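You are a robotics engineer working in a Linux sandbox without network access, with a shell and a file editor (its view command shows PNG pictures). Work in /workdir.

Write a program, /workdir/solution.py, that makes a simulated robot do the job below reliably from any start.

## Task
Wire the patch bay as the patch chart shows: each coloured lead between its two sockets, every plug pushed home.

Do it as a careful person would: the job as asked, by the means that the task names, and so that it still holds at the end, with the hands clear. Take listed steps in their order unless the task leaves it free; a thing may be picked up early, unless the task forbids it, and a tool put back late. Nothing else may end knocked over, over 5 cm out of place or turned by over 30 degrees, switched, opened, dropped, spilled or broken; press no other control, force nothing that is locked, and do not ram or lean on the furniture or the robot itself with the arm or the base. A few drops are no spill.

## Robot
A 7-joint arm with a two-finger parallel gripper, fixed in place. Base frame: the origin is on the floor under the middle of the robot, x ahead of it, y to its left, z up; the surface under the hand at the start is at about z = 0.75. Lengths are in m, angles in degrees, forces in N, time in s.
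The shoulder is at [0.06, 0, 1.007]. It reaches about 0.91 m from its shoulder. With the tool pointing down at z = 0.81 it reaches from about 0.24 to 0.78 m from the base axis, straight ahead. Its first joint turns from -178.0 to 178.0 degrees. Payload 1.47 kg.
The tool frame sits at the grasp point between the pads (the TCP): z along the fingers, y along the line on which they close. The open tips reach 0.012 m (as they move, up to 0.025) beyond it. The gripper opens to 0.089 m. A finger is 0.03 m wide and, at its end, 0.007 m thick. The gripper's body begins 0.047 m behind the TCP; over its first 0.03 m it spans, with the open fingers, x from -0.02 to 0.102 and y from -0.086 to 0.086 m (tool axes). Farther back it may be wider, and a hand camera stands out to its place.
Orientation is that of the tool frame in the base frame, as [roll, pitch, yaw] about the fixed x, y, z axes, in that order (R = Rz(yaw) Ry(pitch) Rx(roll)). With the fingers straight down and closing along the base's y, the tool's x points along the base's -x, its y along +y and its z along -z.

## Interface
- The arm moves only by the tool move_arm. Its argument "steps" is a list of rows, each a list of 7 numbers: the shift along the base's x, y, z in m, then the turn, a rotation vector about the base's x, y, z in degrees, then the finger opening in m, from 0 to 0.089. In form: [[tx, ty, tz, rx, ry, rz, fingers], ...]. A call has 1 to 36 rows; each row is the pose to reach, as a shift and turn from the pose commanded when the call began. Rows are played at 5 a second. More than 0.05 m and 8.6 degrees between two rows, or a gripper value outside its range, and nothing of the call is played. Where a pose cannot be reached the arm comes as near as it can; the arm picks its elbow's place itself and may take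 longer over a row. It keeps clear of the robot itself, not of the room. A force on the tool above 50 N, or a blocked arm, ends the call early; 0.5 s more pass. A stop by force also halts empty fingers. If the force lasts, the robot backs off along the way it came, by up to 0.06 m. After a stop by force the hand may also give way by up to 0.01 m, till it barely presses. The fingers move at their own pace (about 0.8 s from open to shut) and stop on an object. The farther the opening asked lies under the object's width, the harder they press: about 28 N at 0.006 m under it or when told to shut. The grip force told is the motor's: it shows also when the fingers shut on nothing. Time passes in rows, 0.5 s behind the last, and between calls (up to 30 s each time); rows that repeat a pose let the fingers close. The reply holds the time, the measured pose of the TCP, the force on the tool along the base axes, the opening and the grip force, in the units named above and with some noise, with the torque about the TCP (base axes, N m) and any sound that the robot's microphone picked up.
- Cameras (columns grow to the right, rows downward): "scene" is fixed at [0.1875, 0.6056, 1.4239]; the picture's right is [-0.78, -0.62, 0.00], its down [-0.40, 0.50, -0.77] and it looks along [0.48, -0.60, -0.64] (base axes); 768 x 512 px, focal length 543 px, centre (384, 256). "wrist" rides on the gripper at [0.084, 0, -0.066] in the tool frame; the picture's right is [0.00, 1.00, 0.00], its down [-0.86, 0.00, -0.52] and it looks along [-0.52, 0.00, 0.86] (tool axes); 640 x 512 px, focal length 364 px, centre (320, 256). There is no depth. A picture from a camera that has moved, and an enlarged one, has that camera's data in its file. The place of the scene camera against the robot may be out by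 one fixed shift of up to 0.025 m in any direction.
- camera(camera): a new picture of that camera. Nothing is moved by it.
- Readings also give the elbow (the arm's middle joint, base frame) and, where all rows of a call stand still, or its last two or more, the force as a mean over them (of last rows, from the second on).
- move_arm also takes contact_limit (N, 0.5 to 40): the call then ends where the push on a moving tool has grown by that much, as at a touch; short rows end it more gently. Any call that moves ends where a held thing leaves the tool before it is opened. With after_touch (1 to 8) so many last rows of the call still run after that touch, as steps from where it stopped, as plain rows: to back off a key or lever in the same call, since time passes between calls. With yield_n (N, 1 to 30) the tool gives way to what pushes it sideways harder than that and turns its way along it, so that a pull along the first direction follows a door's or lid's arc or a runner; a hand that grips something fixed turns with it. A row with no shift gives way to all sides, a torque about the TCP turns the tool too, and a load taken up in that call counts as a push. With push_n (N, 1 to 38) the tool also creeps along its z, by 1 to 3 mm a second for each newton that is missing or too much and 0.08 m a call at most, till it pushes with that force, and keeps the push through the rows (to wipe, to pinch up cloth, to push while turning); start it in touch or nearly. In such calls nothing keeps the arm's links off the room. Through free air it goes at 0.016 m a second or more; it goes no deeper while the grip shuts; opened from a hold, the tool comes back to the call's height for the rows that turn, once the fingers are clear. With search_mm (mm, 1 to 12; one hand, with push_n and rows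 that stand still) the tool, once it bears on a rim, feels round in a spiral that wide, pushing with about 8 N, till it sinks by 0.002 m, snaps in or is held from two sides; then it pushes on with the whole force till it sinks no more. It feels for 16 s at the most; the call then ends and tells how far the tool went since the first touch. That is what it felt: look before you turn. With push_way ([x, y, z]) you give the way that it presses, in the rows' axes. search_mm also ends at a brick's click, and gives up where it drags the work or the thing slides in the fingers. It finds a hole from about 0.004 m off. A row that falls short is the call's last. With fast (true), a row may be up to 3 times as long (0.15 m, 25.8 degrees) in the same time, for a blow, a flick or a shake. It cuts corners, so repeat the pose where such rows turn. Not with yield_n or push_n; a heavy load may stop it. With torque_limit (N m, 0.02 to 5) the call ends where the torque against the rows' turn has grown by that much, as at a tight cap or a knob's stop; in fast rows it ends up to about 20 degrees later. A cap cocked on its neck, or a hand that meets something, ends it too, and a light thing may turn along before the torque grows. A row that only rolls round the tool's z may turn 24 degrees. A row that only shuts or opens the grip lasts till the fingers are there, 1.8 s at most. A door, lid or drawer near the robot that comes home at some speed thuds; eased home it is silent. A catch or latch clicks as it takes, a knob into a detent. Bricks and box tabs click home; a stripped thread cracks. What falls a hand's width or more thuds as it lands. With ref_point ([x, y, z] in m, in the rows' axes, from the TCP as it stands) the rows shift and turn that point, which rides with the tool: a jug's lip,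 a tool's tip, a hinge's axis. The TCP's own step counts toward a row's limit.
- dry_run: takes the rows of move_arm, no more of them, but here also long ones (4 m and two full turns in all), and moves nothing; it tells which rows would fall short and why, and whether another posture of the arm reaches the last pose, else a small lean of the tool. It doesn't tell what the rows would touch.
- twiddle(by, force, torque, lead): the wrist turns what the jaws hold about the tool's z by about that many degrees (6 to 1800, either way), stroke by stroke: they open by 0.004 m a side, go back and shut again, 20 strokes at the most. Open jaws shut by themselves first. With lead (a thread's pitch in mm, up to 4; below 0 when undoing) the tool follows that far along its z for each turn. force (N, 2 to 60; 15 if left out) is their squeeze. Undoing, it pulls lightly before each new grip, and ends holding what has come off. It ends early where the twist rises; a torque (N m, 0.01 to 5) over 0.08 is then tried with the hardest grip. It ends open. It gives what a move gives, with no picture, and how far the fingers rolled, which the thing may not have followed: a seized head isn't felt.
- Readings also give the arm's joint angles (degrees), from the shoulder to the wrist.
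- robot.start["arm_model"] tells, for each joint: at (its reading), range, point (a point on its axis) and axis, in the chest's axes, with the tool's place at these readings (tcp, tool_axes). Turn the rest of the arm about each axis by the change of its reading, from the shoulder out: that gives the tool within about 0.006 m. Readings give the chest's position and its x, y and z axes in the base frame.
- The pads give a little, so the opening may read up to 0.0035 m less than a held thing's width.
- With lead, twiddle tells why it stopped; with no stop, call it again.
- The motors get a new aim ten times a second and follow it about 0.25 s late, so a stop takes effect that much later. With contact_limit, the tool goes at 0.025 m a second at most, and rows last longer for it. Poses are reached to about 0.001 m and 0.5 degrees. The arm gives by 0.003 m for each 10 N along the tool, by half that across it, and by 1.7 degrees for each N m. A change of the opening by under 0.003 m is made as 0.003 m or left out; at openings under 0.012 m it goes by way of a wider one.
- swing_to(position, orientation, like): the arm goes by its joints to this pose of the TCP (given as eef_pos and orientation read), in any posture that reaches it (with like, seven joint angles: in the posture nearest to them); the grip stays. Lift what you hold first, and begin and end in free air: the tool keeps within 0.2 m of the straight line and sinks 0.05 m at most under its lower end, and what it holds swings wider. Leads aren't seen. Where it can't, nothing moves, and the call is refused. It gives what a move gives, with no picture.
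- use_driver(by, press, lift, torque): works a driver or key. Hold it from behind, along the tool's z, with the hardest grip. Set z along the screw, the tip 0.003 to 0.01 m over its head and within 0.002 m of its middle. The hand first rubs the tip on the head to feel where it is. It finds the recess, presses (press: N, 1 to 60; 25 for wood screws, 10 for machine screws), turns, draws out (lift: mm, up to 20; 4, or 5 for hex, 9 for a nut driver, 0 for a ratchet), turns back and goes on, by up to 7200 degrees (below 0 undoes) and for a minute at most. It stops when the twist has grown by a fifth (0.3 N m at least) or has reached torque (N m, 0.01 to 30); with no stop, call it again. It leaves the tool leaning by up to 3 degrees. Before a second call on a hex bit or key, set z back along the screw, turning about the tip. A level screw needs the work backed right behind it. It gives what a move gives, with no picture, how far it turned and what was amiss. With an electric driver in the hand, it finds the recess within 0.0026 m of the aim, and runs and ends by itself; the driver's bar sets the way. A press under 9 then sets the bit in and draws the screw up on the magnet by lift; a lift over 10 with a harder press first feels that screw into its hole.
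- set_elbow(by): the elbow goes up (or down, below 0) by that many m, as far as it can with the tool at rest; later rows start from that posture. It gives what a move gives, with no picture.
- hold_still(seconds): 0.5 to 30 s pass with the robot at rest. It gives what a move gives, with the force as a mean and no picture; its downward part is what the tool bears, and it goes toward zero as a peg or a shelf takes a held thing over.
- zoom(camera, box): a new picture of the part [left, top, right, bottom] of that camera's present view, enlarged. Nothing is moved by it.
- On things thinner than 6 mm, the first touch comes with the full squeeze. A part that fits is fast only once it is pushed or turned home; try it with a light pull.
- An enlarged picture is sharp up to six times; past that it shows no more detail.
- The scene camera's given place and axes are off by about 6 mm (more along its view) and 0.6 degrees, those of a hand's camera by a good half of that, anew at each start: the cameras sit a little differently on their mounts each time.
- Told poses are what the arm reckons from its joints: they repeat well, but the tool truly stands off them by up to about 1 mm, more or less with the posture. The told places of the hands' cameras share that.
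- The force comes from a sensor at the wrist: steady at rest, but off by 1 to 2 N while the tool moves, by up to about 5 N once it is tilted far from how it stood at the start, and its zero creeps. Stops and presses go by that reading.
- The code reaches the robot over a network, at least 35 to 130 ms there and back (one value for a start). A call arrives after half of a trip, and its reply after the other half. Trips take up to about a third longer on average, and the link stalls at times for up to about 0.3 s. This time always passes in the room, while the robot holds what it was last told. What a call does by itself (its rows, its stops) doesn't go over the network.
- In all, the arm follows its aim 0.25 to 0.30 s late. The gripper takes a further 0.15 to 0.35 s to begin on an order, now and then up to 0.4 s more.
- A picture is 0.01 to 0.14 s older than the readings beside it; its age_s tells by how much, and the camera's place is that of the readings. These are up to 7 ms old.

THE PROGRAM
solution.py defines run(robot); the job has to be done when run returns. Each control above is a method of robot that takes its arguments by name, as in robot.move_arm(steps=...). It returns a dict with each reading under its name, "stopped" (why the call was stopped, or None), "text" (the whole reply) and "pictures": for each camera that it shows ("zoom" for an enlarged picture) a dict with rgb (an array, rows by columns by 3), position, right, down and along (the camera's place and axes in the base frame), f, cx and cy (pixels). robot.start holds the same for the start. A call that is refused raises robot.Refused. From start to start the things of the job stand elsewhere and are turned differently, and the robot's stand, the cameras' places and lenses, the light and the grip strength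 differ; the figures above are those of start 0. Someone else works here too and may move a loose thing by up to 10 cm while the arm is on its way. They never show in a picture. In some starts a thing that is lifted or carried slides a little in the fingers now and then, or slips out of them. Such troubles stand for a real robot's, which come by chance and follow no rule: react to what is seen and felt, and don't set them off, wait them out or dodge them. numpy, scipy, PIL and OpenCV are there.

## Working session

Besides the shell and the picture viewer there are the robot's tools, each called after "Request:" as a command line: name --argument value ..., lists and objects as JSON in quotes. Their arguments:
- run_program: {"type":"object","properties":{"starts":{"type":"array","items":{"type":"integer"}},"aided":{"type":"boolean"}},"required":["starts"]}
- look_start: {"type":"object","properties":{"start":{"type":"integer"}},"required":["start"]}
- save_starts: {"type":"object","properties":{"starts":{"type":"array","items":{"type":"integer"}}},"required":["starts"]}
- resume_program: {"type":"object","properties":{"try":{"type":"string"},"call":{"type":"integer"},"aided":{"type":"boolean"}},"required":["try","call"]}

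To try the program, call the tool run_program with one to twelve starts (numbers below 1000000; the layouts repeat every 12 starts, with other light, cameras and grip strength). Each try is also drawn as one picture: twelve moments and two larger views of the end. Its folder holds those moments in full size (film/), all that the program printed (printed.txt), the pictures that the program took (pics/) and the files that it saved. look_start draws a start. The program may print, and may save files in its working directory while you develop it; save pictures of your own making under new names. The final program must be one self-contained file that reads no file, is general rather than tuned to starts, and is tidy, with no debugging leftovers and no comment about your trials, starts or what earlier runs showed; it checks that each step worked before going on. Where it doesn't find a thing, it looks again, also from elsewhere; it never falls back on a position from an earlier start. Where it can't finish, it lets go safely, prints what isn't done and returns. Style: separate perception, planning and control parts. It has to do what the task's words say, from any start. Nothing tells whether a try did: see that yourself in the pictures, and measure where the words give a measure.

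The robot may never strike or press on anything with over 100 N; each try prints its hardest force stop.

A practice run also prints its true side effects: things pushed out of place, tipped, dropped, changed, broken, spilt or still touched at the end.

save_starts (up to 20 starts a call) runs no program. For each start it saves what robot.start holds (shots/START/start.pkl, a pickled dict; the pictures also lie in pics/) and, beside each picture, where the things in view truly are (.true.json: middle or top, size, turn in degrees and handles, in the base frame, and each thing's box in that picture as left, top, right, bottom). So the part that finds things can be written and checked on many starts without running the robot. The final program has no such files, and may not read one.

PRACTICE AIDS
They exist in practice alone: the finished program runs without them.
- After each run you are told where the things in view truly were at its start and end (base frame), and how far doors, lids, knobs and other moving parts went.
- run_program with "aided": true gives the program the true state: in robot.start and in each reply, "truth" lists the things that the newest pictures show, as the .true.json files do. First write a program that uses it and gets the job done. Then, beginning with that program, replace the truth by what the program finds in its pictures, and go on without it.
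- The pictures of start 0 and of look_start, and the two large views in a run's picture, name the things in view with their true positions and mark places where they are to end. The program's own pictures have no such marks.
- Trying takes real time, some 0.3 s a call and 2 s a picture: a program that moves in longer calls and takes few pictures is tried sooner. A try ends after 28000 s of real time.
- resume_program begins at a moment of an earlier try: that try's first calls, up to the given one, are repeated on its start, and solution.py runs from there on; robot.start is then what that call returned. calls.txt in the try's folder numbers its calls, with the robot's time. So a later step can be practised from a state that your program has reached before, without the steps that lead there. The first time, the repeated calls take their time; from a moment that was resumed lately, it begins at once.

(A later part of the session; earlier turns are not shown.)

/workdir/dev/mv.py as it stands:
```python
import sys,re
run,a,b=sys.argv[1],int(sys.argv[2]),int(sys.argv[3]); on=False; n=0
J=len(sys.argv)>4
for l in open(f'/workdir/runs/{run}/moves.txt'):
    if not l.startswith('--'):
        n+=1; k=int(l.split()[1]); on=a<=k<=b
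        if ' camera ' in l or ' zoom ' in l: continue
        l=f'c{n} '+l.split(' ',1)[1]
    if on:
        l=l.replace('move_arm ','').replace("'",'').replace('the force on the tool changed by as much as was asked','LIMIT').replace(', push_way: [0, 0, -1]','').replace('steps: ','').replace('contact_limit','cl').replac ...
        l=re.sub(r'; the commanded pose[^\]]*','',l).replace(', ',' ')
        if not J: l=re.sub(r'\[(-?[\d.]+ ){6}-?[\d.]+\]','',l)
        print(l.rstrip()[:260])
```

View /workdir/tmp/v.png

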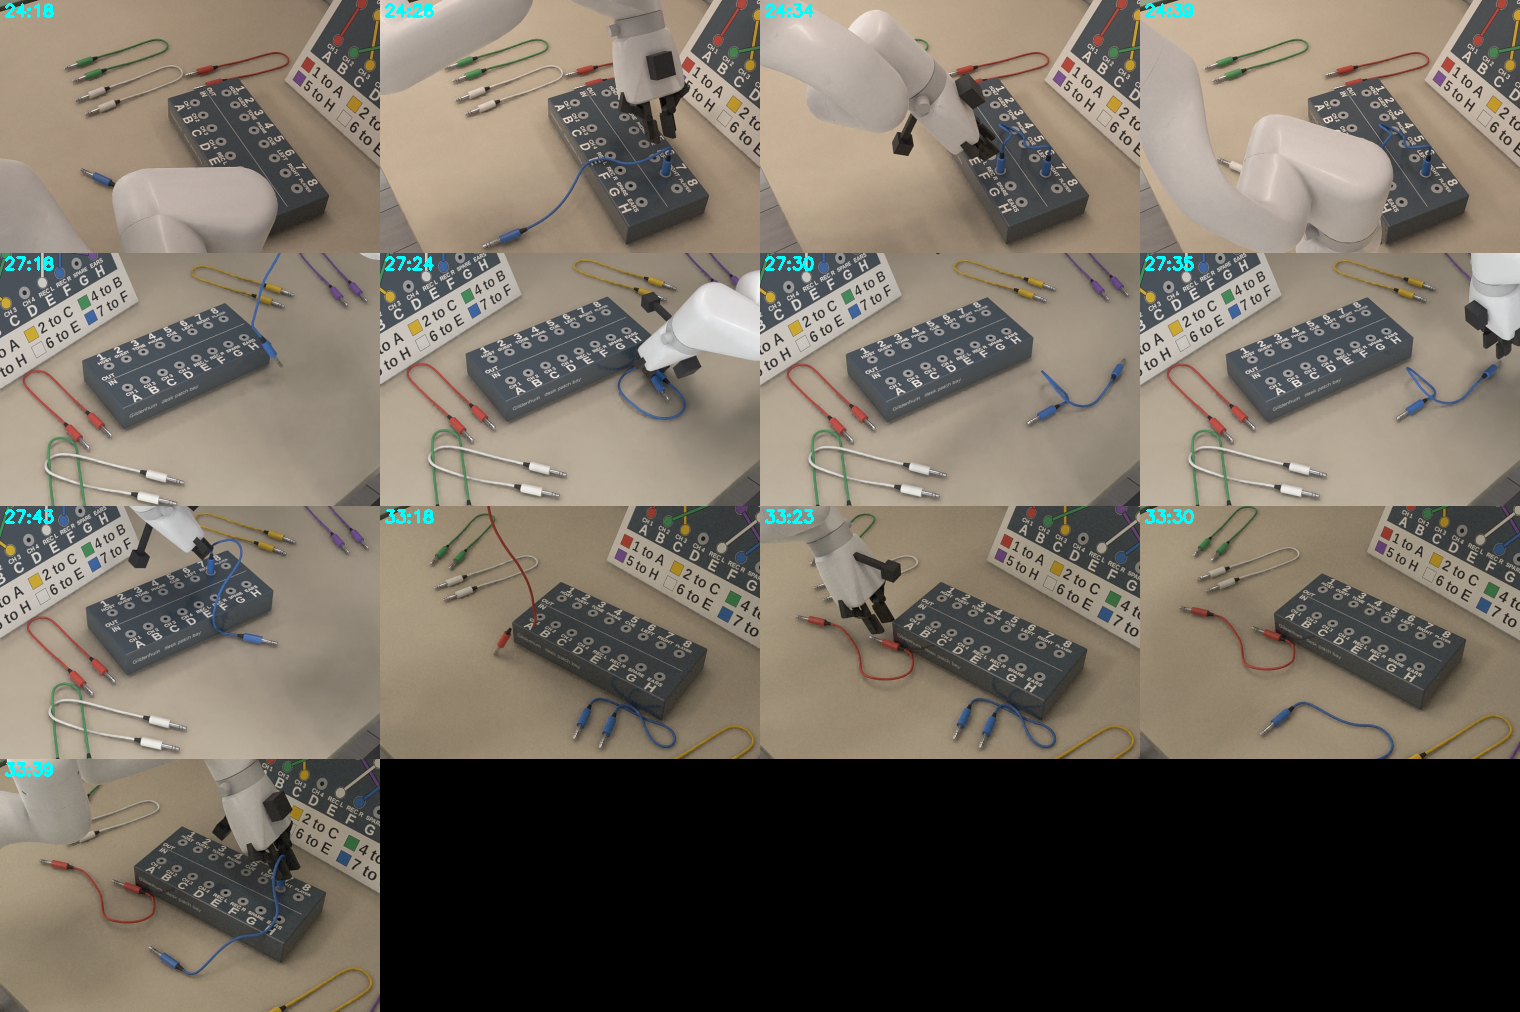

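```bash
cd /workdir && python3 dev/mv.py 018_start27 17 17 j | tail -n +3 | sed 's/\[[^]]*\] 0.01[0-9]* //' | cut -c1-170| tail -9; python3 dev/mv.py 018_start33 17 17 j | tail -n +3 | sed 's/\[[^]]*\] 0.01[0-9]* //' | cut -c1-170 | tail -7;  python3 dev/mv.py 018_start33 22 22 j; python3 dev/mv.py 018_start33 34 38 j | cut -c1-220; python3 dev/mv.py 018_start27 23 23; head -5 runs/018_start24/calls.txt
```

```text
c55 17 {7} [0.4772 -0.1561 1.0311] [179.7 32.8 -15.4] [115.1 -46.8 -101.5 72.8 -33.0 124.3 24.4] [mf: [0.88 -0.18 -11.22]]
c56 17 {7} [0.473 -0.1547 1.0516] [179.7 31.3 -15.4] [113.7 -44.7 -99.8 72.4 -32.1 125.0 24.2] [mf: [1.05 -0.45 -12.12]]
c57 17 {7} [0.4691 -0.1542 1.0714] [179.7 29.7 -15.5] [112.5 -42.8 -98.2 71.6 -31.4 125.7 23.8] [mf: [1.09 -0.08 -11.45]]
c58 17 {7} [0.4644 -0.1519 1.0939] [179.9 28.1 -15.4] [111.7 -40.9 -96.8 70.1 -30.6 127.0 23.4] [mf: [0.12 0.05 -4.05]]
c59 17 {7} [0.4607 -0.1513 1.1127] [179.8 26.7 -15.5] [111.1 -39.4 -95.7 68.5 -30.2 128.1 22.9] [mf: [0.29 -0.54 -7.31]]
c60 17 {7} [0.4555 -0.1499 1.1307] [179.7 25.4 -15.5] [110.3 -37.7 -94.5 67.2 -29.7 129.2 22.4] [mf: [-0.17 0.1 -0.9]]
c61 17 {7} [0.4512 -0.148 1.1509] [179.7 24.3 -15.5] [110.9 -36.4 -94.1 64.3 -29.4 131.2 21.9] [mf: [-0.38 0.04 -0.86]]
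c62 17 {9 cl: 5} [0.4508 -0.1483 1.2173] [179.8 24.0 -15.5] [145.9 -39.6 -114.4 21.1 -42.9 152.4 10.2] [out of reach approached as far as the arm can: row 5 (row 5: the a
-- SETBACK out of reach [move_lead move_lead hoist move]
c57 17 {7} [0.4886 -0.0248 1.0846] [179.7 31.0 -32.4] [-55.1 25.6 60.6 77.7 -3.1 114.0 39.6] [mf: [1.96 -0.66 -11.69]]
c58 17 {7} [0.4845 -0.0224 1.1047] [-179.9 29.6 -32.3] [-55.6 23.5 61.0 76.3 -2.1 115.5 39.3] [mf: [2.03 -0.58 -11.32]]
c59 17 {7} [0.4809 -0.0201 1.1271] [180.0 27.9 -32.3] [-55.3 21.9 61.2 73.6 -1.7 117.5 39.6] [mf: [0.09 -0.03 -2.87]]
c60 17 {7} [0.4771 -0.0183 1.1446] [-179.8 26.7 -32.3] [-55.3 20.5 61.2 71.7 -1.0 119.0 39.6] [mf: [1.1 -0.3 -11.22]]
c61 17 {7} [0.4742 -0.0156 1.1644] [-180.0 25.5 -32.5] [-55.0 21.0 63.2 68.1 -2.2 121.6 41.5] [mf: [0.94 -0.6 -10.82]]
c62 17 {9 cl: 5} [0.4736 -0.0158 1.1946] [-179.9 25.4 -32.4] [-48.7 24.6 61.8 57.6 -4.2 128.3 44.6] ["stopped in row 3: LIMIT]
-- SETBACK stopped in row 3: LIMIT [move_lead move_lead hoist move]
c80 22 {17 cl: 5} [0.4904 0.0014 0.8145] [-179.8 -29.3 -74.8] [0.0 0.5 -0.3] 0.026 [-100.5 -21.4 111.5 139.9 -18.3 31.6 103.0] ["stopped in row 2: LIMIT]
-- SETBACK stopped in row 2: LIMIT [move_lead move_lead pick_up move_until_touch move]
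c124 34 {17 cl: 5} [0.3518 -0.3778 0.7771] [-180.0 -56.1 -79.8] [0.4 0.6 -0.2] 0.026 [-60.5 17.9 17.6 143.8 -130.8 45.6 158.3]
c125 34 {3} [0.3523 -0.3768 0.7771] [-180.0 -56.1 -79.8] [0.3 0.8 0.1] 0.0137 [-60.4 17.9 17.7 143.8 -130.6 45.7 158.3] [mf: [0.36 0.69 0.04]]
c126 34 {36 cl: 7} [0.4305 -0.2647 0.8959] [179.9 35.2 96.7] [0.1 0.5 -0.2] 0.0137 [41.6 43.8 -82.8 114.3 -153.5 -36.6 35.9]
c127 34 {17 cl: 7} [0.6397 -0.2341 0.8803] [179.6 35.2 96.8] [0.1 0.6 -0.2] 0.0137 [1.3 78.9 -78.2 25.7 -135.8 -76.8 61.4]
--    refine_bay -> F([ 0.5992 -0.1704  0.8048] 7.2)
--    held 3 [-1.2  0.  -0. ] 0.9
c130 36 {6 cl: 8} [0.64 -0.2338 0.8697] [179.7 34.2 96.8] [0.3 0.5 -0.2] 0.0137 [0.7 79.7 -78.2 25.3 -134.6 -76.7 61.4] [mf: [0.29 0.56 -0.18]]
c131 36 {3 push_n: 10.82 search_mm: 4} [0.6399 -0.2338 0.8474] [179.9 35.3 97.0] [0.2 0.5 0.3] 0.0137 [6.4 80.0 -76.6 35.9 -136.5 -70.8 59.7] [mf: [-0.36 0.7 3.52] the tool went since the first touch: [0.0001 0.0005 -0.0
--    held 2 [ 0.3  0.  -0.2] 0.1
-- note_standing 6 blue 0.0112
c133 37 {3} [0.6399 -0.2338 0.8474] [179.9 35.3 97.0] [0.3 0.6 0.0] 0.0204 [6.4 80.0 -76.7 35.9 -136.5 -70.8 59.7] [mf: [0.24 0.52 -0.09]]
c134 37 {9 cl: 7} [0.6413 -0.2502 0.8495] [179.7 35.4 97.0] [0.0 0.6 -0.1] 0.0204 [-1.0 82.5 -80.9 23.8 -131.9 -74.9 61.6] [out of reach approached as far as the arm can: row 8 (row 8: the arm is stretched; short by 0.00
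c135 37 {3} [0.6413 -0.2502 0.8496] [179.7 35.4 97.0] [0.2 0.6 0.0] 0.0204 [-1.0 82.5 -80.9 23.9 -131.9 -74.9 61.6] [mf: [0.09 0.62 -0.06]]
c136 37 {3} [0.6415 -0.2503 0.8496] [179.6 35.4 97.0] [1.0 0.2 0.2] 0.0137 [-1.0 82.4 -80.9 23.8 -131.9 -74.8 61.6] [mf: [0.82 0.33 0.08]]
c137 37 {14 push_n: 22.94 yield_n: 1} [0.6415 -0.2503 0.8496] [179.6 35.4 97.0] [0.8 0.2 0.2] 0.0137 [-1.0 82.4 -80.9 23.8 -131.9 -74.8 61.6] [out of reach approached as far as the arm can: row 1 (row 1: the arm is stret
c138 37 {8 push_n: 27.94 yield_n: 1} [0.6415 -0.2503 0.8496] [179.6 35.4 97.0] [0.6 0.3 0.3] 0.0137 [-1.0 82.4 -80.9 23.8 -131.9 -74.8 61.6] [out of reach approached as far as the arm can: row 1 (row 1: the arm is stretc
c139 37 {6 push_n: 1.0 yield_n: 1} [0.6415 -0.2503 0.8496] [179.6 35.4 97.0] [0.7 0.3 0.2] 0.0137 [-1.0 82.4 -80.9 23.8 -131.9 -74.8 61.6] [out of reach approached as far as the arm can: row 1 (row 1: the arm is stretche
--    held 2 [ 0.3 -0.   0.1] 0.0
c141 38 {3} [0.6415 -0.2503 0.8496] [179.6 35.4 97.0] [0.0 0.6 -0.1] 0.0204 [-1.0 82.5 -80.9 23.9 -131.9 -74.8 61.6] [mf: [0.17 0.54 0.03]]
c142 38 {13 cl: 7} [0.6398 -0.2532 0.8683] [179.5 35.5 97.0] [0.3 0.9 -1.1] 0.0204 [-1.9 82.1 -88.9 22.7 -124.1 -77.6 59.6] [out of reach approached as far as the arm can: row 9 (row 9: the arm is stretched; short by 0.0
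-- SETBACK out of reach [insert press_home grasp_standing move_until_touch move]
c80 23 {16 cl: 5} [0.4528 -0.1614 0.7793] [180.0 -30.0 -16.7] [-0.1 0.1 -0.3] 0.0264
c81 23 {3} [0.4528 -0.1614 0.7799] [180.0 -30.0 -16.8] [0.5 -0.1 1.6] 0.0211  [mf: [0.17 0.07 0.78]]
-- SETBACK the fingers missed the barrel [move_lead move_lead pick_up]
1 5.2 s move_arm
2 6.8 s swing_to
3 8.3 s move_arm
4 8.4 s camera
5 11.2 s move_arm
```

```bash
cd /workdir && wc -l src/* dev/* && cat src/a_geometry.py
```

```text
   179 src/a_geometry.py
   127 src/b_bay.py
    70 src/c_chart.py
   265 src/d_plugs.py
   141 src/e_room.py
   256 src/f_plans.py
   104 src/g_arm.py
   431 src/h_job.py
     2 dev/b.sh
    96 dev/base.py
    35 dev/c1.py
    17 dev/e1.py
    12 dev/e10.py
    26 dev/e2.py
    20 dev/e3.py
    16 dev/e4.py
    31 dev/e5.py
    21 dev/e6.py
    21 dev/e7.py
    14 dev/e8.py
    12 dev/e9.py
    33 dev/lib.py
    26 dev/log.py
    14 dev/m.py
    13 dev/mv.py
    12 dev/snaps.py
     8 dev/sub.py
    19 dev/t1.py
    16 dev/t10.py
    19 dev/t11.py
    11 dev/t12.py
    10 dev/t13.py
    46 dev/t2.py
    11 dev/t3.py
    12 dev/t4.py
    26 dev/t5.py
    13 dev/t6.py
    19 dev/t7.py
    15 dev/t8.py
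    24 dev/t9.py
     8 dev/tint.py
     2 dev/tr.sh
    64 dev/trace.py
     1 dev/x1.py
  2318 total
"""Wires a patch bay as its chart shows."""
import itertools
from contextlib import suppress
from dataclasses import dataclass, field
from functools import cache, cached_property

import cv2
import numpy as np
from scipy import ndimage
from scipy.optimize import least_squares
from scipy.spatial import cKDTree
from scipy.spatial.transform import Rotation

# ---------------------------------------------------------------------------
# Geometry
# ---------------------------------------------------------------------------

UP = np.array([0.0, 0.0, 1.0])
TABLE_Z = 0.75


def unit(v):
    v = np.asarray(v, float)
    return v / (np.linalg.norm(v, axis=-1, keepdims=True) + 1e-12)


def norm(v):
    return np.linalg.norm(v, axis=-1)


def turn(axis, degrees):
    return Rotation.from_rotvec(np.asarray(axis, float) * degrees, degrees=True).as_matrix()


def heading(degrees):
    return np.array([np.cos(np.radians(degrees)), np.sin(np.radians(degrees)), 0.0])


def azimuth(v):
    return float(np.degrees(np.arctan2(v[1], v[0])))


def wrap(degrees):
    return (degrees + 180.0) % 360.0 - 180.0


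def angle_between(a, b):
    return float(np.degrees(np.arccos(np.clip(unit(a) @ unit(b), -1, 1))))


def cheapest(options, limit=np.inf):
    """The choice of the (cost, choice) pair that costs least; None if all cost more than the limit."""
    cost, choice = min(options, key=lambda option: option[0], default=(np.inf, None))
    return choice if cost <= limit else None


@dataclass
class Frame:
    origin: np.ndarray
    axes: np.ndarray

    @property
    def yaw(self):
        return azimuth(self.axes[:, 0])

    def to_base(self, local):
        return self.origin + np.asarray(local) @ self.axes.T

    def to_local(self, points):
        return (points - self.origin) @ self.axes


class Picture:
    """A picture with its pinhole camera; `mount` corrects the camera's told place and axes."""

    def __init__(self, data, mount=None):
        self.rgb = np.ascontiguousarray(data["rgb"], np.uint8)
        self.f = data["f"]
        self.centre = np.array([data["cx"], data["cy"]]) - 0.5
        self.told_origin = np.array(data["position"], float)
        axes = np.column_stack([data["right"], data["down"], data["along"]])
        self.told_axes = Rotation.from_matrix(axes).as_matrix()
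        self.remount(np.zeros(6) if mount is None else mount)

    def remount(self, mount):
        self.origin = self.told_origin + self.told_axes @ mount[:3]
        self.axes = self.told_axes @ Rotation.from_rotvec(mount[3:]).as_matrix()

    def depth(self, points):
        return (points - self.origin) @ self.axes[:, 2]

    def project(self, points):
        local = (points - self.origin) @ self.axes
        return self.centre + self.f * local[..., :2] / np.maximum(local[..., 2:], 1e-4)

    def rays(self, pixels):
        flat = (np.asarray(pixels, float) - self.centre) / self.f
        return flat @ self.axes[:, :2].T + self.axes[:, 2]

    def on_level(self, pixels, z):
        rays = self.rays(pixels)
        return self.origin + rays * ((z - self.origin[2]) / np.minimum(rays[..., 2:], -1e-3))

    def contains(self, pixels, margin=0):
        size = np.array(self.rgb.shape[1::-1]) - 1
        return np.all((pixels >= margin) & (pixels <= size - margin), axis=-1)

    def sample(self, points, image=None):
        """Values of the picture (or of a map laid over it) where the points appear."""
        return sample(self.rgb if image is None else image, self.project(points))


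def sample(image, pixels):
    """Bilinear look-up of an image at an array of pixel positions."""
    flat = np.clip(pixels, -1e4, 1e4).astype(np.float32).reshape(-1, 2)
    count = len(flat)
    grid = np.pad(flat, ((0, -count % 256), (0, 0))).reshape(-1, 256, 2)
    values = cv2.remap(image, grid, None, cv2.INTER_LINEAR, borderMode=cv2.BORDER_REPLICATE)
    return values.reshape((-1,) + image.shape[2:])[:count].reshape(pixels.shape[:-1] + image.shape[2:])


@dataclass
class Pose:
    """A pose of the tool. Yaw is the azimuth of its camera side, counted on through full turns;
    at zero pitch the fingers point down, and with more pitch they point towards the camera side."""
    position: np.ndarray
    yaw: float
    pitch: float = 0.0
    roll: float = 0.0

    @property
    def angles(self):
        return np.array([self.yaw, self.pitch, self.roll], float)

    @cached_property
    def axes(self):
        return Rotation.from_euler("ZYX", [self.yaw, -self.pitch, self.roll + 180], degrees=True).as_matrix()

    @staticmethod
    def placing(local, point, *angles):
        """The pose with these angles that brings a point of the tool frame to a point of the room."""
        return Pose(point - Pose(point, *angles).axes @ local, *angles)

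    @staticmethod
    def read(reading, near_yaw):
        roll, pitch, yaw = reading["orientation"]
        return Pose(np.array(reading["eef_pos"]), near_yaw + wrap(yaw - near_yaw), -pitch, wrap(roll - 180))

    def to_base(self, local):
        return self.position + np.asarray(local) @ self.axes.T

    def to_local(self, points):
        return (points - self.position) @ self.axes

    def shifted(self, shift):
        return Pose(self.position + shift, *self.angles)

    def backed(self, distance):
        return self.shifted(-distance * self.axes[:, 2])

    def raised_to(self, z):
        return self.shifted(max(z - self.position[2], 0) * UP)

    def towards(self, other, share):
        angles = self.angles + share * (other.angles - self.angles)
        return Pose(self.position + share * (other.position - self.position), *angles)


def densify(poses, step, degrees=8.0):
    """The way through the poses, without the first, in steps of limited length and turn."""
    way = []
    for start, end in zip(poses, poses[1:]):
        change = np.abs(end.angles - start.angles)
        spin = np.hypot(change[0] + change[2], change[1])
        count = int(max(norm(end.position - start.position) / step, spin / degrees)) + 1
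        way += [start.towards(end, (k + 1) / count) for k in range(count)]
    return way
```

```bash
cd /workdir && cat src/g_arm.py src/e_room.py
```

```text
# ---------------------------------------------------------------------------
# Control: the arm
# ---------------------------------------------------------------------------

MOST_ROWS = 36


class Setback(Exception):
    """A step did not work out; the job recovers and tries again."""


class Arm:
    """Turns poses into rows, and keeps track of the pose last commanded."""

    def __init__(self, robot):
        self.robot, self.reading = robot, robot.start
        self.pose = Pose.read(self.reading, azimuth(self.reading["eef_pos"]) - self.reading["joint angles"][6])
        self.opening = WIDE_OPEN
        self.mount = np.zeros(6)

    @property
    def measured(self):
        return Pose.read(self.reading, self.pose.yaw)

    @property
    def force(self):
        return np.array(self.reading.get("mean force") or self.reading["contact_force"])

    @property
    def holding(self):
        return self.opening == 0 and self.reading["grip_width"] > 0.0025

    @property
    def holds_barrel(self):
        return self.opening == 0 and 0.0115 < self.reading["grip_width"] < 0.0162

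    def rows(self, way):
        turns = [Rotation.from_matrix(pose.axes @ self.pose.axes.T).as_rotvec(degrees=True) for pose in way]
        return [np.r_[pose.position - self.pose.position, spin, self.opening].tolist() for pose, spin in zip(way, turns)]

    def play(self, way, **options):
        """One call; gives what cut it short, if anything did."""
        self.reading = self.robot.move_arm(steps=self.rows(way), **options)
        trouble = self.reading["stopped"] or ("out of reach" if "out of reach" in self.reading["text"] else None)
        self.pose = self.measured if trouble or "push_n" in options or "yield_n" in options else way[-1]
        return trouble

    def move(self, *poses, step=0.04, rest=0, **options):
        way = densify([self.pose, *poses], step)
        way += way[-1:] * rest
        was_holding = self.holding
        while way:
            rows = way[:MOST_ROWS]
            trouble = self.play(rows, **options)
            if was_holding and not self.holding:
                raise Setback("the plug slipped out of the fingers")
            if trouble and "left the tool" not in trouble:
                raise Setback(trouble.split(";")[0])
            gaps = [norm(pose.position - self.pose.position) + 0.1 * np.abs(pose.axes - self.pose.axes).max() for pose in rows]
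            way = way[np.argmin(gaps) + 1:] or way[-1:] if trouble else way[MOST_ROWS:]

    def move_until_touch(self, goal, tolerance, limit=5):
        """Go slowly to a pose; a touch may end the move within the tolerance."""
        try:
            self.move(goal, step=0.0025, contact_limit=limit)
        except Setback:
            if norm(self.pose.position - goal.position) > tolerance:
                raise

    def grip(self, opening):
        if opening != self.opening:
            self.opening = opening
            self.play([self.pose] * 3)

    def push_down(self, force, rows, **options):
        """Push with a force; tells whether something snapped in."""
        self.play([self.pose] * rows, push_n=float(np.clip(force, 1, 38)), push_way=[0, 0, -1], **options)
        return any(line.startswith("heard") and "snap" in line for line in self.reading["text"].splitlines())

    def look(self, box=None):
        reply = self.robot.zoom(camera="wrist", box=box) if box else self.robot.camera(camera="wrist")
        return Picture(reply["pictures"]["zoom" if box else "wrist"], self.mount)

    def look_at_scene(self):
        return Picture(self.robot.camera(camera="scene")["pictures"]["scene"])

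    @property
    def contorted(self):
        joints = self.reading["joint angles"]
        return abs(joints[2]) > 45 or abs(joints[4]) > 100

    def straighten(self):
        """Bring the elbow up and the wrist round again. The hand swings out meanwhile, so this needs free air."""
        for _ in range(2):
            try:
                self.reading = self.robot.swing_to(position=self.reading["eef_pos"], orientation=self.reading["orientation"],
                                                   like=HOME_JOINTS)
                break
            except self.robot.Refused:
                with suppress(self.robot.Refused):
                    self.reading = self.robot.set_elbow(by=0.2)
        self.pose = self.measured


# ---------------------------------------------------------------------------
# Planning: room for the hand
# ---------------------------------------------------------------------------

SHOULDER = np.array([0.06, 0.0, 1.007])
CAMERA, CAMERA_TILT = np.array([0.084, 0.0, -0.066]), 31.2
WIDE_OPEN, ROUND_PLUG, JUST_OPEN = 0.089, 0.026, 0.021
BAY_HALF = np.array([0.075, 0.159])
CORD_LENGTH = 0.33
HOME = Pose(np.array([0.44, 0.0, 1.08]), 0.0, 20.0)
HOME_JOINTS = [0, -20, 0, 115, 0, 60, 0]


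@cache
def hand_points(opening):
    """Points all over the hand. Each part runs between two rectangles (x from, x to, y from, y to, z), in mm."""
    h = 500 * opening
    parts = [(5, (-16, 16, h, h + 7, 25), (-16, 16, h, h + 7, -17)),
             (6, (-9, 9, h + 13, h + 13, 14), (-9, 9, h + 13, h + 13, -17)),
             (9, (-15, 15, h, h + 18, -18), (-14, 14, h, min(h + 53, 86), -46)),
             (16, (-22, 22, 0, 52, -47), (-38, 38, 0, 50, -155)),
             (25, (-40, 40, 0, 53, -170), (-40, 40, 0, 40, -190)),
             (40, (-55, 55, 0, 55, -220), (-65, 65, 0, 65, -290)),
             (12, (-56, -32, 0, 20, -83), (-56, -32, 0, 20, -122)),
             (9, (95, 102, 0, 13, -68), (77, 108, 0, 13, -82)),
             (9, (77, 108, 0, 13, -82), (90, 115, 0, 13, -100)),
             (9, (80, 88, 0, 6, -90), (32, 40, 0, 6, -130))]
    points = []
    for spacing, first, last in parts:
        def spaced(low, high):
            return np.linspace(low, high, int(np.ceil(np.max(np.abs(np.subtract(high, low))) / spacing)) + 1)

        for x0, x1, y0, y1, z in spaced(first, last):
            points += itertools.product(spaced(x0, x1), spaced(y0, y1), [z])
    return np.vstack([points, np.multiply(points, [1, -1, 1])]) / 1000


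def box_distance(local, low, high):
    beyond = np.maximum(np.subtract(low, local), np.subtract(local, high))
    return norm(np.maximum(beyond, 0)) + np.minimum(beyond.max(-1), 0)


def overreach(pose):
    """By how much the pose lies outside the arm's comfortable range."""
    offset = pose.to_local(SHOULDER) + [0, 0, 0.247]
    wrist = np.hypot(np.hypot(*offset[:2]) - 0.076, offset[2])
    return max(wrist - 0.635, 0.19 - wrist, 0.0)


@dataclass
class Room:
    """What is known about the table: the bay, the chart, each lead's loose plugs, the lead in each socket,
    and how high those plugs stand that are in a socket but not home."""
    bay: Bay = None
    chart: Frame = None
    loose: dict = field(default_factory=dict)
    filled: dict = field(default_factory=dict)
    standing: dict = field(default_factory=dict)

    @property
    def home(self):
        return set(self.filled) - set(self.standing)

    def empty(self, patch):
        return [socket for socket in patch.sockets if socket not in self.filled]

    def note_moved(self, patch, old, new):
        self.loose[patch] = [plug for plug in self.loose[patch] + [new] if plug is not old and plug is not None]

    def note_standing(self, socket, patch, height):
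        self.filled[socket], self.standing[socket] = patch, height

    def note_unplugged(self, socket):
        self.filled.pop(socket, None)
        self.standing.pop(socket, None)

    def floor(self, point):
        """The height of what a thing at this point lies on."""
        local = self.bay.to_local(point)
        return self.bay.origin[2] if np.all(np.abs(local[:2]) < BAY_HALF + 0.015) and local[2] > 0 else TABLE_Z

    def distances(self, points, top=0.0):
        """From each point to the chart or to the bay, taken as reaching up to `top` over its face."""
        boxes = [(self.bay, [*-BAY_HALF, -0.2], [*BAY_HALF, top]), (self.chart, [-0.008, -0.225, 0], [0.2, 0.225, 0.315])]
        return np.min([np.ones(len(points))] + [box_distance(frame.to_local(points), *box) for frame, *box in boxes if frame], 0)

    def cords(self):
        """Points about where the cords of inserted plugs rise and arch."""
        points, share = [], np.linspace(0, 1, 25)[:, None]
        for patch in dict.fromkeys(self.filled.values()):
            ends = self.bay.sockets[[socket for socket in patch.sockets if socket in self.filled]] + 0.046 * UP
            rise = 0.4 * (CORD_LENGTH - 0.9 * norm(ends[-1] - ends[0])) if len(ends) == 2 else 0.04
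            points += list(ends[0] + (ends[-1] - ends[0]) * np.sin(share * np.pi / 2) ** 2 + rise * np.sin(share * np.pi) * UP)
        return points

    def judge(self, apart_from=None):
        """A judge of poses in the room as it is now, leaving out the plug at the given point."""
        plugs = [plug for plugs in self.loose.values() for plug in plugs]
        plugs += [Plug(self.bay.sockets[socket], -UP) for socket in self.filled]
        plugs = [plug for plug in plugs if apart_from is None or norm(plug.middle - apart_from) > 0.013]
        on_bay = apart_from is not None and 0 < apart_from[2] - self.bay.origin[2] < 0.015
        return Judge(self, [plug.at(np.arange(-0.042, 0.027, 0.006)) for plug in plugs], -0.005 if on_bay else 0.0)


class Judge:
    """Rates poses of the hand: 0 is free, about 1 grazes something, more collides."""

    def __init__(self, room, plug_points, bay_top):
        self.room, self.bay_top = room, bay_top
        self.plugs, self.cords = (cKDTree(np.reshape(points, (-1, 3))) for points in (plug_points, room.cords()))

    def cost(self, pose, opening=ROUND_PLUG, margin=0.01, held=None):
        local = hand_points(opening)
        points = pose.to_base(local if held is None else np.vstack([local, held.at(np.linspace(-0.03, 0.034, 9))]))
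        plug_gap = self.plugs.query(points, distance_upper_bound=0.05)[0].min() - BARREL_RADIUS
        cord_gap = self.cords.query(points, distance_upper_bound=0.05)[0].min()
        gaps = np.array([self.room.distances(points, self.bay_top).min(), plug_gap])
        sunk = max(TABLE_Z - 0.001 - points[:, 2].min(), 0)
        return (np.maximum(1 - gaps / margin, 0) ** 2).sum() + 0.4 * ramp(cord_gap, 0.03, 0) + 300 * (sunk + overreach(pose))

    def way_cost(self, poses, **options):
        return max(self.cost(pose, **options) for pose in densify(poses, 0.025, 12))

    def route(self, start, goal, **options):
        """Waypoints through free air from one pose to another."""
        def inward(pose):
            return pose.shifted([min(0.42 - pose.position[0], 0), 0, 0])

        ways = [[goal], [start.raised_to(goal.position[2]), goal.raised_to(start.position[2]), goal]]
        for z in (0.88, 0.96, 1.03, 1.1):
            first, last = start.raised_to(z), goal.raised_to(z)
            ways += [[first, last, goal], [inward(first), inward(last), goal], [first, inward(first), inward(last), last, goal]]
        unavoidable = max(self.cost(pose, margin=0.025, **options) for pose in (start, goal))
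        costs = []
        for way in ways:
            costs.append(self.way_cost([start, *way], margin=0.025, **options))
            if costs[-1] <= unavoidable + 0.1:
                return way
        return ways[int(np.argmin(costs))]
```

```bash
cd /workdir && cat src/f_plans.py
```

```text
# ---------------------------------------------------------------------------
# Planning: views, grasps and ways
# ---------------------------------------------------------------------------

PAD_CORNERS = np.array([[-0.015, 0, 0.025], [0.015, 0, 0.025]])
LANE, HANG_HEIGHT = -0.19, 0.43
SWEEP = [np.array([x, y, LYING_Z]) for x, y in [(0.45, 0), (0.45, -0.36), (0.68, -0.36), (0.68, 0), (0.68, 0.36), (0.45, 0.36)]]


def within_wrist_range(yaw, position):
    """The same yaw, counted so that the last joint can reach it."""
    return azimuth(position) + 10 + wrap(yaw - azimuth(position) - 10)


def viewing(point, distance, yaw, pitch, above_centre=0.0):
    """The pose in which the hand camera has the point that many degrees above the middle of its picture."""
    angle = np.radians(CAMERA_TILT - above_centre)
    return Pose.placing(CAMERA + distance * np.array([-np.sin(angle), 0, np.cos(angle)]), point, yaw, pitch)


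def plan_overview(room, point, now):
    """A pose near the present one from which the point shows from well above."""
    judge, options = room.judge(), []
    for yaw, pitch in itertools.product(range(-135, 136, 45), (-5, 10, 25, 40)):
        pose = viewing(point, 0.38, yaw, pitch, 12)
        ray = pose.to_base(CAMERA) - point
        hidden = room.distances(point + np.linspace(0.05, 0.5, 8)[:, None] * ray).min() < 0.01
        turning = abs(yaw - now.yaw) + abs(yaw - azimuth(point)) * 1.1
        options.append((judge.cost(pose, WIDE_OPEN, 0.04) + hidden + angle_between(ray, UP) / 60 + turning / 400, pose))
    return cheapest(options)


def resting(room, pose):
    """The pose, raised if need be so that the pads stay off the table and the bay."""
    corners = pose.to_base(PAD_CORNERS)
    return pose.shifted(max(room.floor(corners.mean(0)) + 0.0007 - corners[:, 2].min(), 0) * UP)


def grasp_pose(room, plug, yaw, pitch, along):
    """The pose in which the ends of the pads take the plug `along` its axis, as deep as what it lies on allows."""
    way = plug.way @ Pose(plug.front, yaw, pitch).axes
    under = np.cross(way, [0, 1, 0]) * np.sign(way[0])
    corner = PAD_CORNERS[(PAD_CORNERS @ under).argmax()]
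    for depth in np.arange(0.009, 0.004, -0.0005):
        line = corner - depth * under + np.linspace(-0.04, 0.04, 161)[:, None] * way
        covered = line[np.all(np.abs(line[:, ::2]) <= PAD_CORNERS[1, ::2], axis=1)]
        pose = Pose.placing(covered.mean(0), plug.at(along), yaw, pitch)
        if pose.to_base(PAD_CORNERS)[:, 2].min() > room.floor(plug.middle) + 0.0005:
            break
    return pose


def grasp_cost(judge, pose):
    return max(judge.cost(pose.backed(distance), margin=0.006) for distance in (0, 0.015, 0.04, 0.08))


def plan_inserting_grasp(room, plug, most_slant):
    """A grasp from behind with the camera over the tip, so that the plug can be turned tip down and aimed."""
    judge, options = room.judge(plug.middle), []
    yaw = within_wrist_range(azimuth(plug.way), plug.front)
    for slant in range(35, most_slant + 1, 5):
        pose = grasp_pose(room, plug, yaw, 90 - slant - plug.droop, -0.022)
        options.append((grasp_cost(judge, pose) + (slant - 35) / 60, pose))
    return cheapest(options, 1.0)


def plan_lifting_grasp(room, plug, best_pitch=10):
    """A grasp from above, for moving a lead."""
    judge, options = room.judge(plug.middle), []
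    for side, pitch, along in itertools.product((180, 0), range(-30, 51, 10), (-0.017, -0.007, -0.027)):
        yaw = within_wrist_range(azimuth(plug.way) + side, plug.front)
        pose = grasp_pose(room, plug, yaw, pitch, along)
        awkward = abs(yaw - azimuth(plug.front)) / 400 + abs(pitch - best_pitch) / 200 + 15 * abs(along + 0.017)
        options.append((grasp_cost(judge, pose) + awkward, pose))
    return cheapest(options, 4.0)


def easiest_first(room, plugs):
    """Those of the plugs that can be lifted, the one with most room round it first."""
    grasps = [(plug, plan_lifting_grasp(room, plug)) for plug in plugs]
    costs = [(room.judge(plug.middle).cost(grasp, margin=0.03), plug) for plug, grasp in grasps if grasp]
    return [plug for _, plug in sorted(costs, key=lambda option: option[0])]


def work_order(patches):
    """From the far end of the numbered row towards socket 1, so that the hand can always lean over empty sockets."""
    return sorted(patches, key=lambda patch: -(patch.sockets[0] % 8))


def lying(x, y, facing):
    return Plug(np.array([x, y, LYING_Z]) + heading(facing) * BARREL_LENGTH / 2, heading(facing))


def lane_place(bay, out, across, facing):
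    """A plug lying in front of the bay."""
    x, y, _ = bay.to_base([out, across, 0])
    return lying(max(x, 0.32), y, bay.yaw + facing)


def in_the_way(bay, plug):
    """Whether a plug lies in front of the bay, or its cord under it."""
    out, across, _ = bay.to_local(plug.middle)
    return (-0.33 < out < -BAY_HALF[0] and abs(across) < BAY_HALF[1] + 0.02) or cord_entry(bay, plug) is not None


def least_crowded(room, patch, lines):
    """Of the lines for a lead, as (held plug, trailing plug), one of the first that keeps away from other leads."""
    others = np.array([plug.middle for other, plugs in room.loose.items() if other is not patch for plug in plugs]).reshape(-1, 1, 3)
    options = []
    for k, (held, trailing) in enumerate(lines):
        gaps = norm(others - np.linspace(held.middle, trailing.middle, 13)).min(0, initial=1)
        options.append((ramp(gaps, 0.09, 0) ** 2 @ np.r_[4, [1] * 11, 2] + 0.3 * k / len(lines), (held, trailing)))
    return cheapest(options)


def plan_lane(room, patch):
    """Where to stretch a lead out in front of the bay, so that its second plug stays on the table when the first is put in."""
    across = SOCKETS[patch.sockets[0], 1]
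    shifts = sorted(itertools.product((0, -0.04, -0.08, -0.12), (0, -0.04, -0.08, -0.12), (0, 0.04, -0.04, -0.08)), key=norm)
    return least_crowded(room, patch, [(lane_place(room.bay, LANE + near, across - 0.14 + along, -90),
                                        lane_place(room.bay, LANE - 0.04 + far, across + 0.23 + along, 90)) for near, far, along in shifts])


def plan_parking(room, patch):
    """Where to put a lead out of the way."""
    return least_crowded(room, patch, [(lying(x + 0.1, side * 0.5, side * 60), lying(x, side * 0.3, -side * 90))
                                       for x in (0.3, 0.36, 0.42) for side in (-1, 1)])


def ready_plug(room, socket, plugs):
    """The plug to put into the socket if the lead lies right for that, else None."""
    if len(plugs) < 2:
        return None
    first, second = sorted(plugs, key=lambda plug: room.bay.to_local(plug.middle)[1])
    out, across, _ = room.bay.to_local(second.middle) - SOCKETS[socket]
    laid_out = out < -0.17 and 0 < across < -1.4 * out and room.bay.to_local(first.middle)[0] < -0.1
    return first if laid_out and abs(wrap(azimuth(first.way) + 80)) < 70 and plan_inserting_grasp(room, first, 45) else None


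def tethered_places(bay, socket):
    """Places in front of the bay for the loose plug of a lead whose other plug is in the socket."""
    return [lane_place(bay, *(SOCKETS[socket] + distance * heading(facing))[:2], facing - 20)
            for facing, distance in itertools.product((150, 140, 160, 130, 170), (0.26, 0.23))]


def laid_down(room, held, place):
    """The pose that lays a held plug flat at a place."""
    slope = np.degrees(np.arctan(held.way[2] / held.way[0]))
    yaw = within_wrist_range(azimuth(place.way) + (180 if held.way[0] < 0 else 0), place.front)
    return resting(room, Pose.placing(held.middle, place.middle + 0.003 * UP, yaw, np.clip(slope, -35, 55)))


def plan_putting_down(room, now, held, places):
    """The way that takes a held plug out in front of the bay, and along it to the best of the places."""
    plug = held.outside(now)
    judge = room.judge()
    ends = [laid_down(room, held, place) for place in places]
    end = cheapest([(judge.cost(pose, margin=0.03, held=held) + 0.02 * k, pose) for k, pose in enumerate(ends)])
    out, across, _ = room.bay.to_local(plug.middle)
    corner = lane_place(room.bay, min(out, LANE + 0.03), across, 0).middle
    options = []
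    for height in (0.025, 0.05, 0.08, 0.12, 0.16):
        lifted = now.shifted(max(LYING_Z + height - plug.middle[2], 0.015) * UP)
        turned = now.towards(end, min(norm(corner - plug.middle) / 0.6, 0.3))
        way = [lifted, Pose.placing(held.middle, corner + height * UP, *turned.angles), end.shifted(height * UP)]
        options.append((judge.way_cost(way, held=held) + 4 * height, way + [end.shifted(0.012 * UP)]))
    return cheapest(options), end


def hanging(room, held, point, yaw, pitch):
    """The pose within reach, and clear of the bay, in which the held lead hangs free nearest to a point."""
    spots = np.array(list(itertools.product(np.arange(0.3, 0.63, 0.02), np.arange(-0.46, 0.47, 0.02), [TABLE_Z])))
    spots = spots[room.distances(spots) > 0.07]
    poses = [Pose.placing(held.at(-0.06), spot + HANG_HEIGHT * UP, yaw, pitch) for spot in spots]
    return cheapest([(norm(spot - point) + 30 * overreach(pose), pose) for spot, pose in zip(spots, poses)])


def plan_hoisting(room, grasp, held, other_end):
    """The way that lifts a lead off the table, so that it sweeps nothing along when it is carried."""
    pitch = np.clip(grasp.pitch, 0, 30)
    return [grasp.shifted(0.08 * UP), hanging(room, held, (grasp.position + other_end) / 2, grasp.yaw, pitch)]


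def plan_laying(room, now, held, line):
    """The way that carries a hanging lead round the bay, sets its lower plug down and lays it along the line."""
    end = laid_down(room, held, line[0])
    top = hanging(room, held, line[1].middle, end.yaw, min(end.pitch, 20))
    _, across, _ = room.bay.to_local(now.position)
    corner = hanging(room, held, room.bay.to_base([LANE, across, 0]), *now.towards(top, 0.3).angles[:2])
    low = end.shifted(0.012 * UP)
    drop = (top.position - low.position)[2]
    arc = [top.towards(low, share).shifted(drop * ((1 - share ** 1.4) ** (1 / 1.4) - 1 + share) * UP) for share in np.linspace(0, 1, 11)]
    return [corner] + arc, end


def cord_entry(bay, plug, margin=-0.01):
    """Where the plug's cord meets the bay if it goes straight on; None if it passes by more than the margin."""
    line = plug.at(-np.arange(0.04, 0.17, 0.002))
    gaps = box_distance(bay.to_local(line)[:, :2], -BAY_HALF, BAY_HALF)
    return line[np.maximum(gaps, 0).argmin()] if gaps.min() < margin and line[:, 2].max() < TABLE_Z + 0.04 else None


def plan_drawing_out(grasp, held, entry):
    """The swing that stands a trapped cord up at the bay's edge, and the direction in which to pull it then."""
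    middle = grasp.to_base(held.middle)
    axis = unit(np.cross(middle - entry, UP))
    swing = [Pose.placing(held.middle, entry + 0.98 * turn(axis, angle) @ (middle - entry), grasp.yaw,
                          grasp.pitch + angle * np.sign(held.way[0])) for angle in (15, 30, 45, 60, 72)]
    return swing, unit(0.2 * unit(middle - entry) + UP)


def aimed(held, point, yaw):
    """The pose that has the held plug upright with its tip at the point."""
    return Pose.placing(held.tip, point, yaw, -np.degrees(np.arctan2(held.way[0], held.way[2])))


def usual_lean(bay, socket):
    return bay.yaw + (90 if socket < 8 else 165)


def plan_lean(room, socket, held):
    """The yaw towards which the hand can lean while it inserts the held plug."""
    judge, options = room.judge(), []
    for turned in range(-40, 31, 5):
        pose = aimed(held, room.bay.sockets[socket] - 0.02 * UP, usual_lean(room.bay, socket) + turned)
        options.append((judge.cost(pose, JUST_OPEN) + judge.cost(pose.backed(0.05), JUST_OPEN) + abs(turned) / 100, pose.yaw))
    return cheapest(options)


def plan_carry(room, patch, socket, grasp, held, yaw):
    """The way from a grasp to just above the socket.

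    A first plug goes round those already in. A second one comes from high up, so that the slack cord stands in an arch."""
    bay = room.bay
    start, goal = bay.to_local(grasp.to_base(held.tip)), SOCKETS[socket]
    if socket == patch.sockets[0]:
        entry = max([goal[1]] + [SOCKETS[other, 1] for other in room.filled if other >= 8]) + 0.06
        spots = [(min(start[0], -0.15), start[1], 0.03), (-0.14, entry, 0.03), (-0.01, entry, 0.03), goal + [0, 0.03, 0.015]]
    else:
        anchor = SOCKETS[patch.sockets[0]]
        outward, span = unit((start - anchor) * [1, 1, 0]), norm(goal - anchor)
        spots = [anchor + 0.23 * outward + 0.04 * UP, anchor + 0.17 * unit(outward + unit(goal - anchor)) + 0.11 * UP,
                 goal + (0.19 - 0.6 * span) * UP]
    return [grasp.shifted(0.03 * UP - 0.01 * heading(grasp.yaw))] + [aimed(held, bay.to_base(spot), yaw) for spot in spots + [goal + 0.014 * UP]]


def plan_pressing_grasp(room, hole, height, yaw):
    """A grasp on a standing plug whose axis runs through the tool's centre, so that pushing does not tilt it."""
    judge, options = room.judge(Plug(hole, -UP).middle), []
    for turned, pitch in itertools.product((0, -15, 15, -30, 30, -60, 60, 90), (-35, -25, -15)):
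        home = Pose(hole + 0.035 * UP, yaw + turned, pitch)
        if home.yaw < 200:
            options.append((judge.cost(home, JUST_OPEN, 0.005) + abs(turned) / 100 + abs(pitch + 35) / 60, home.shifted(height * UP)))
    return cheapest(options)
```

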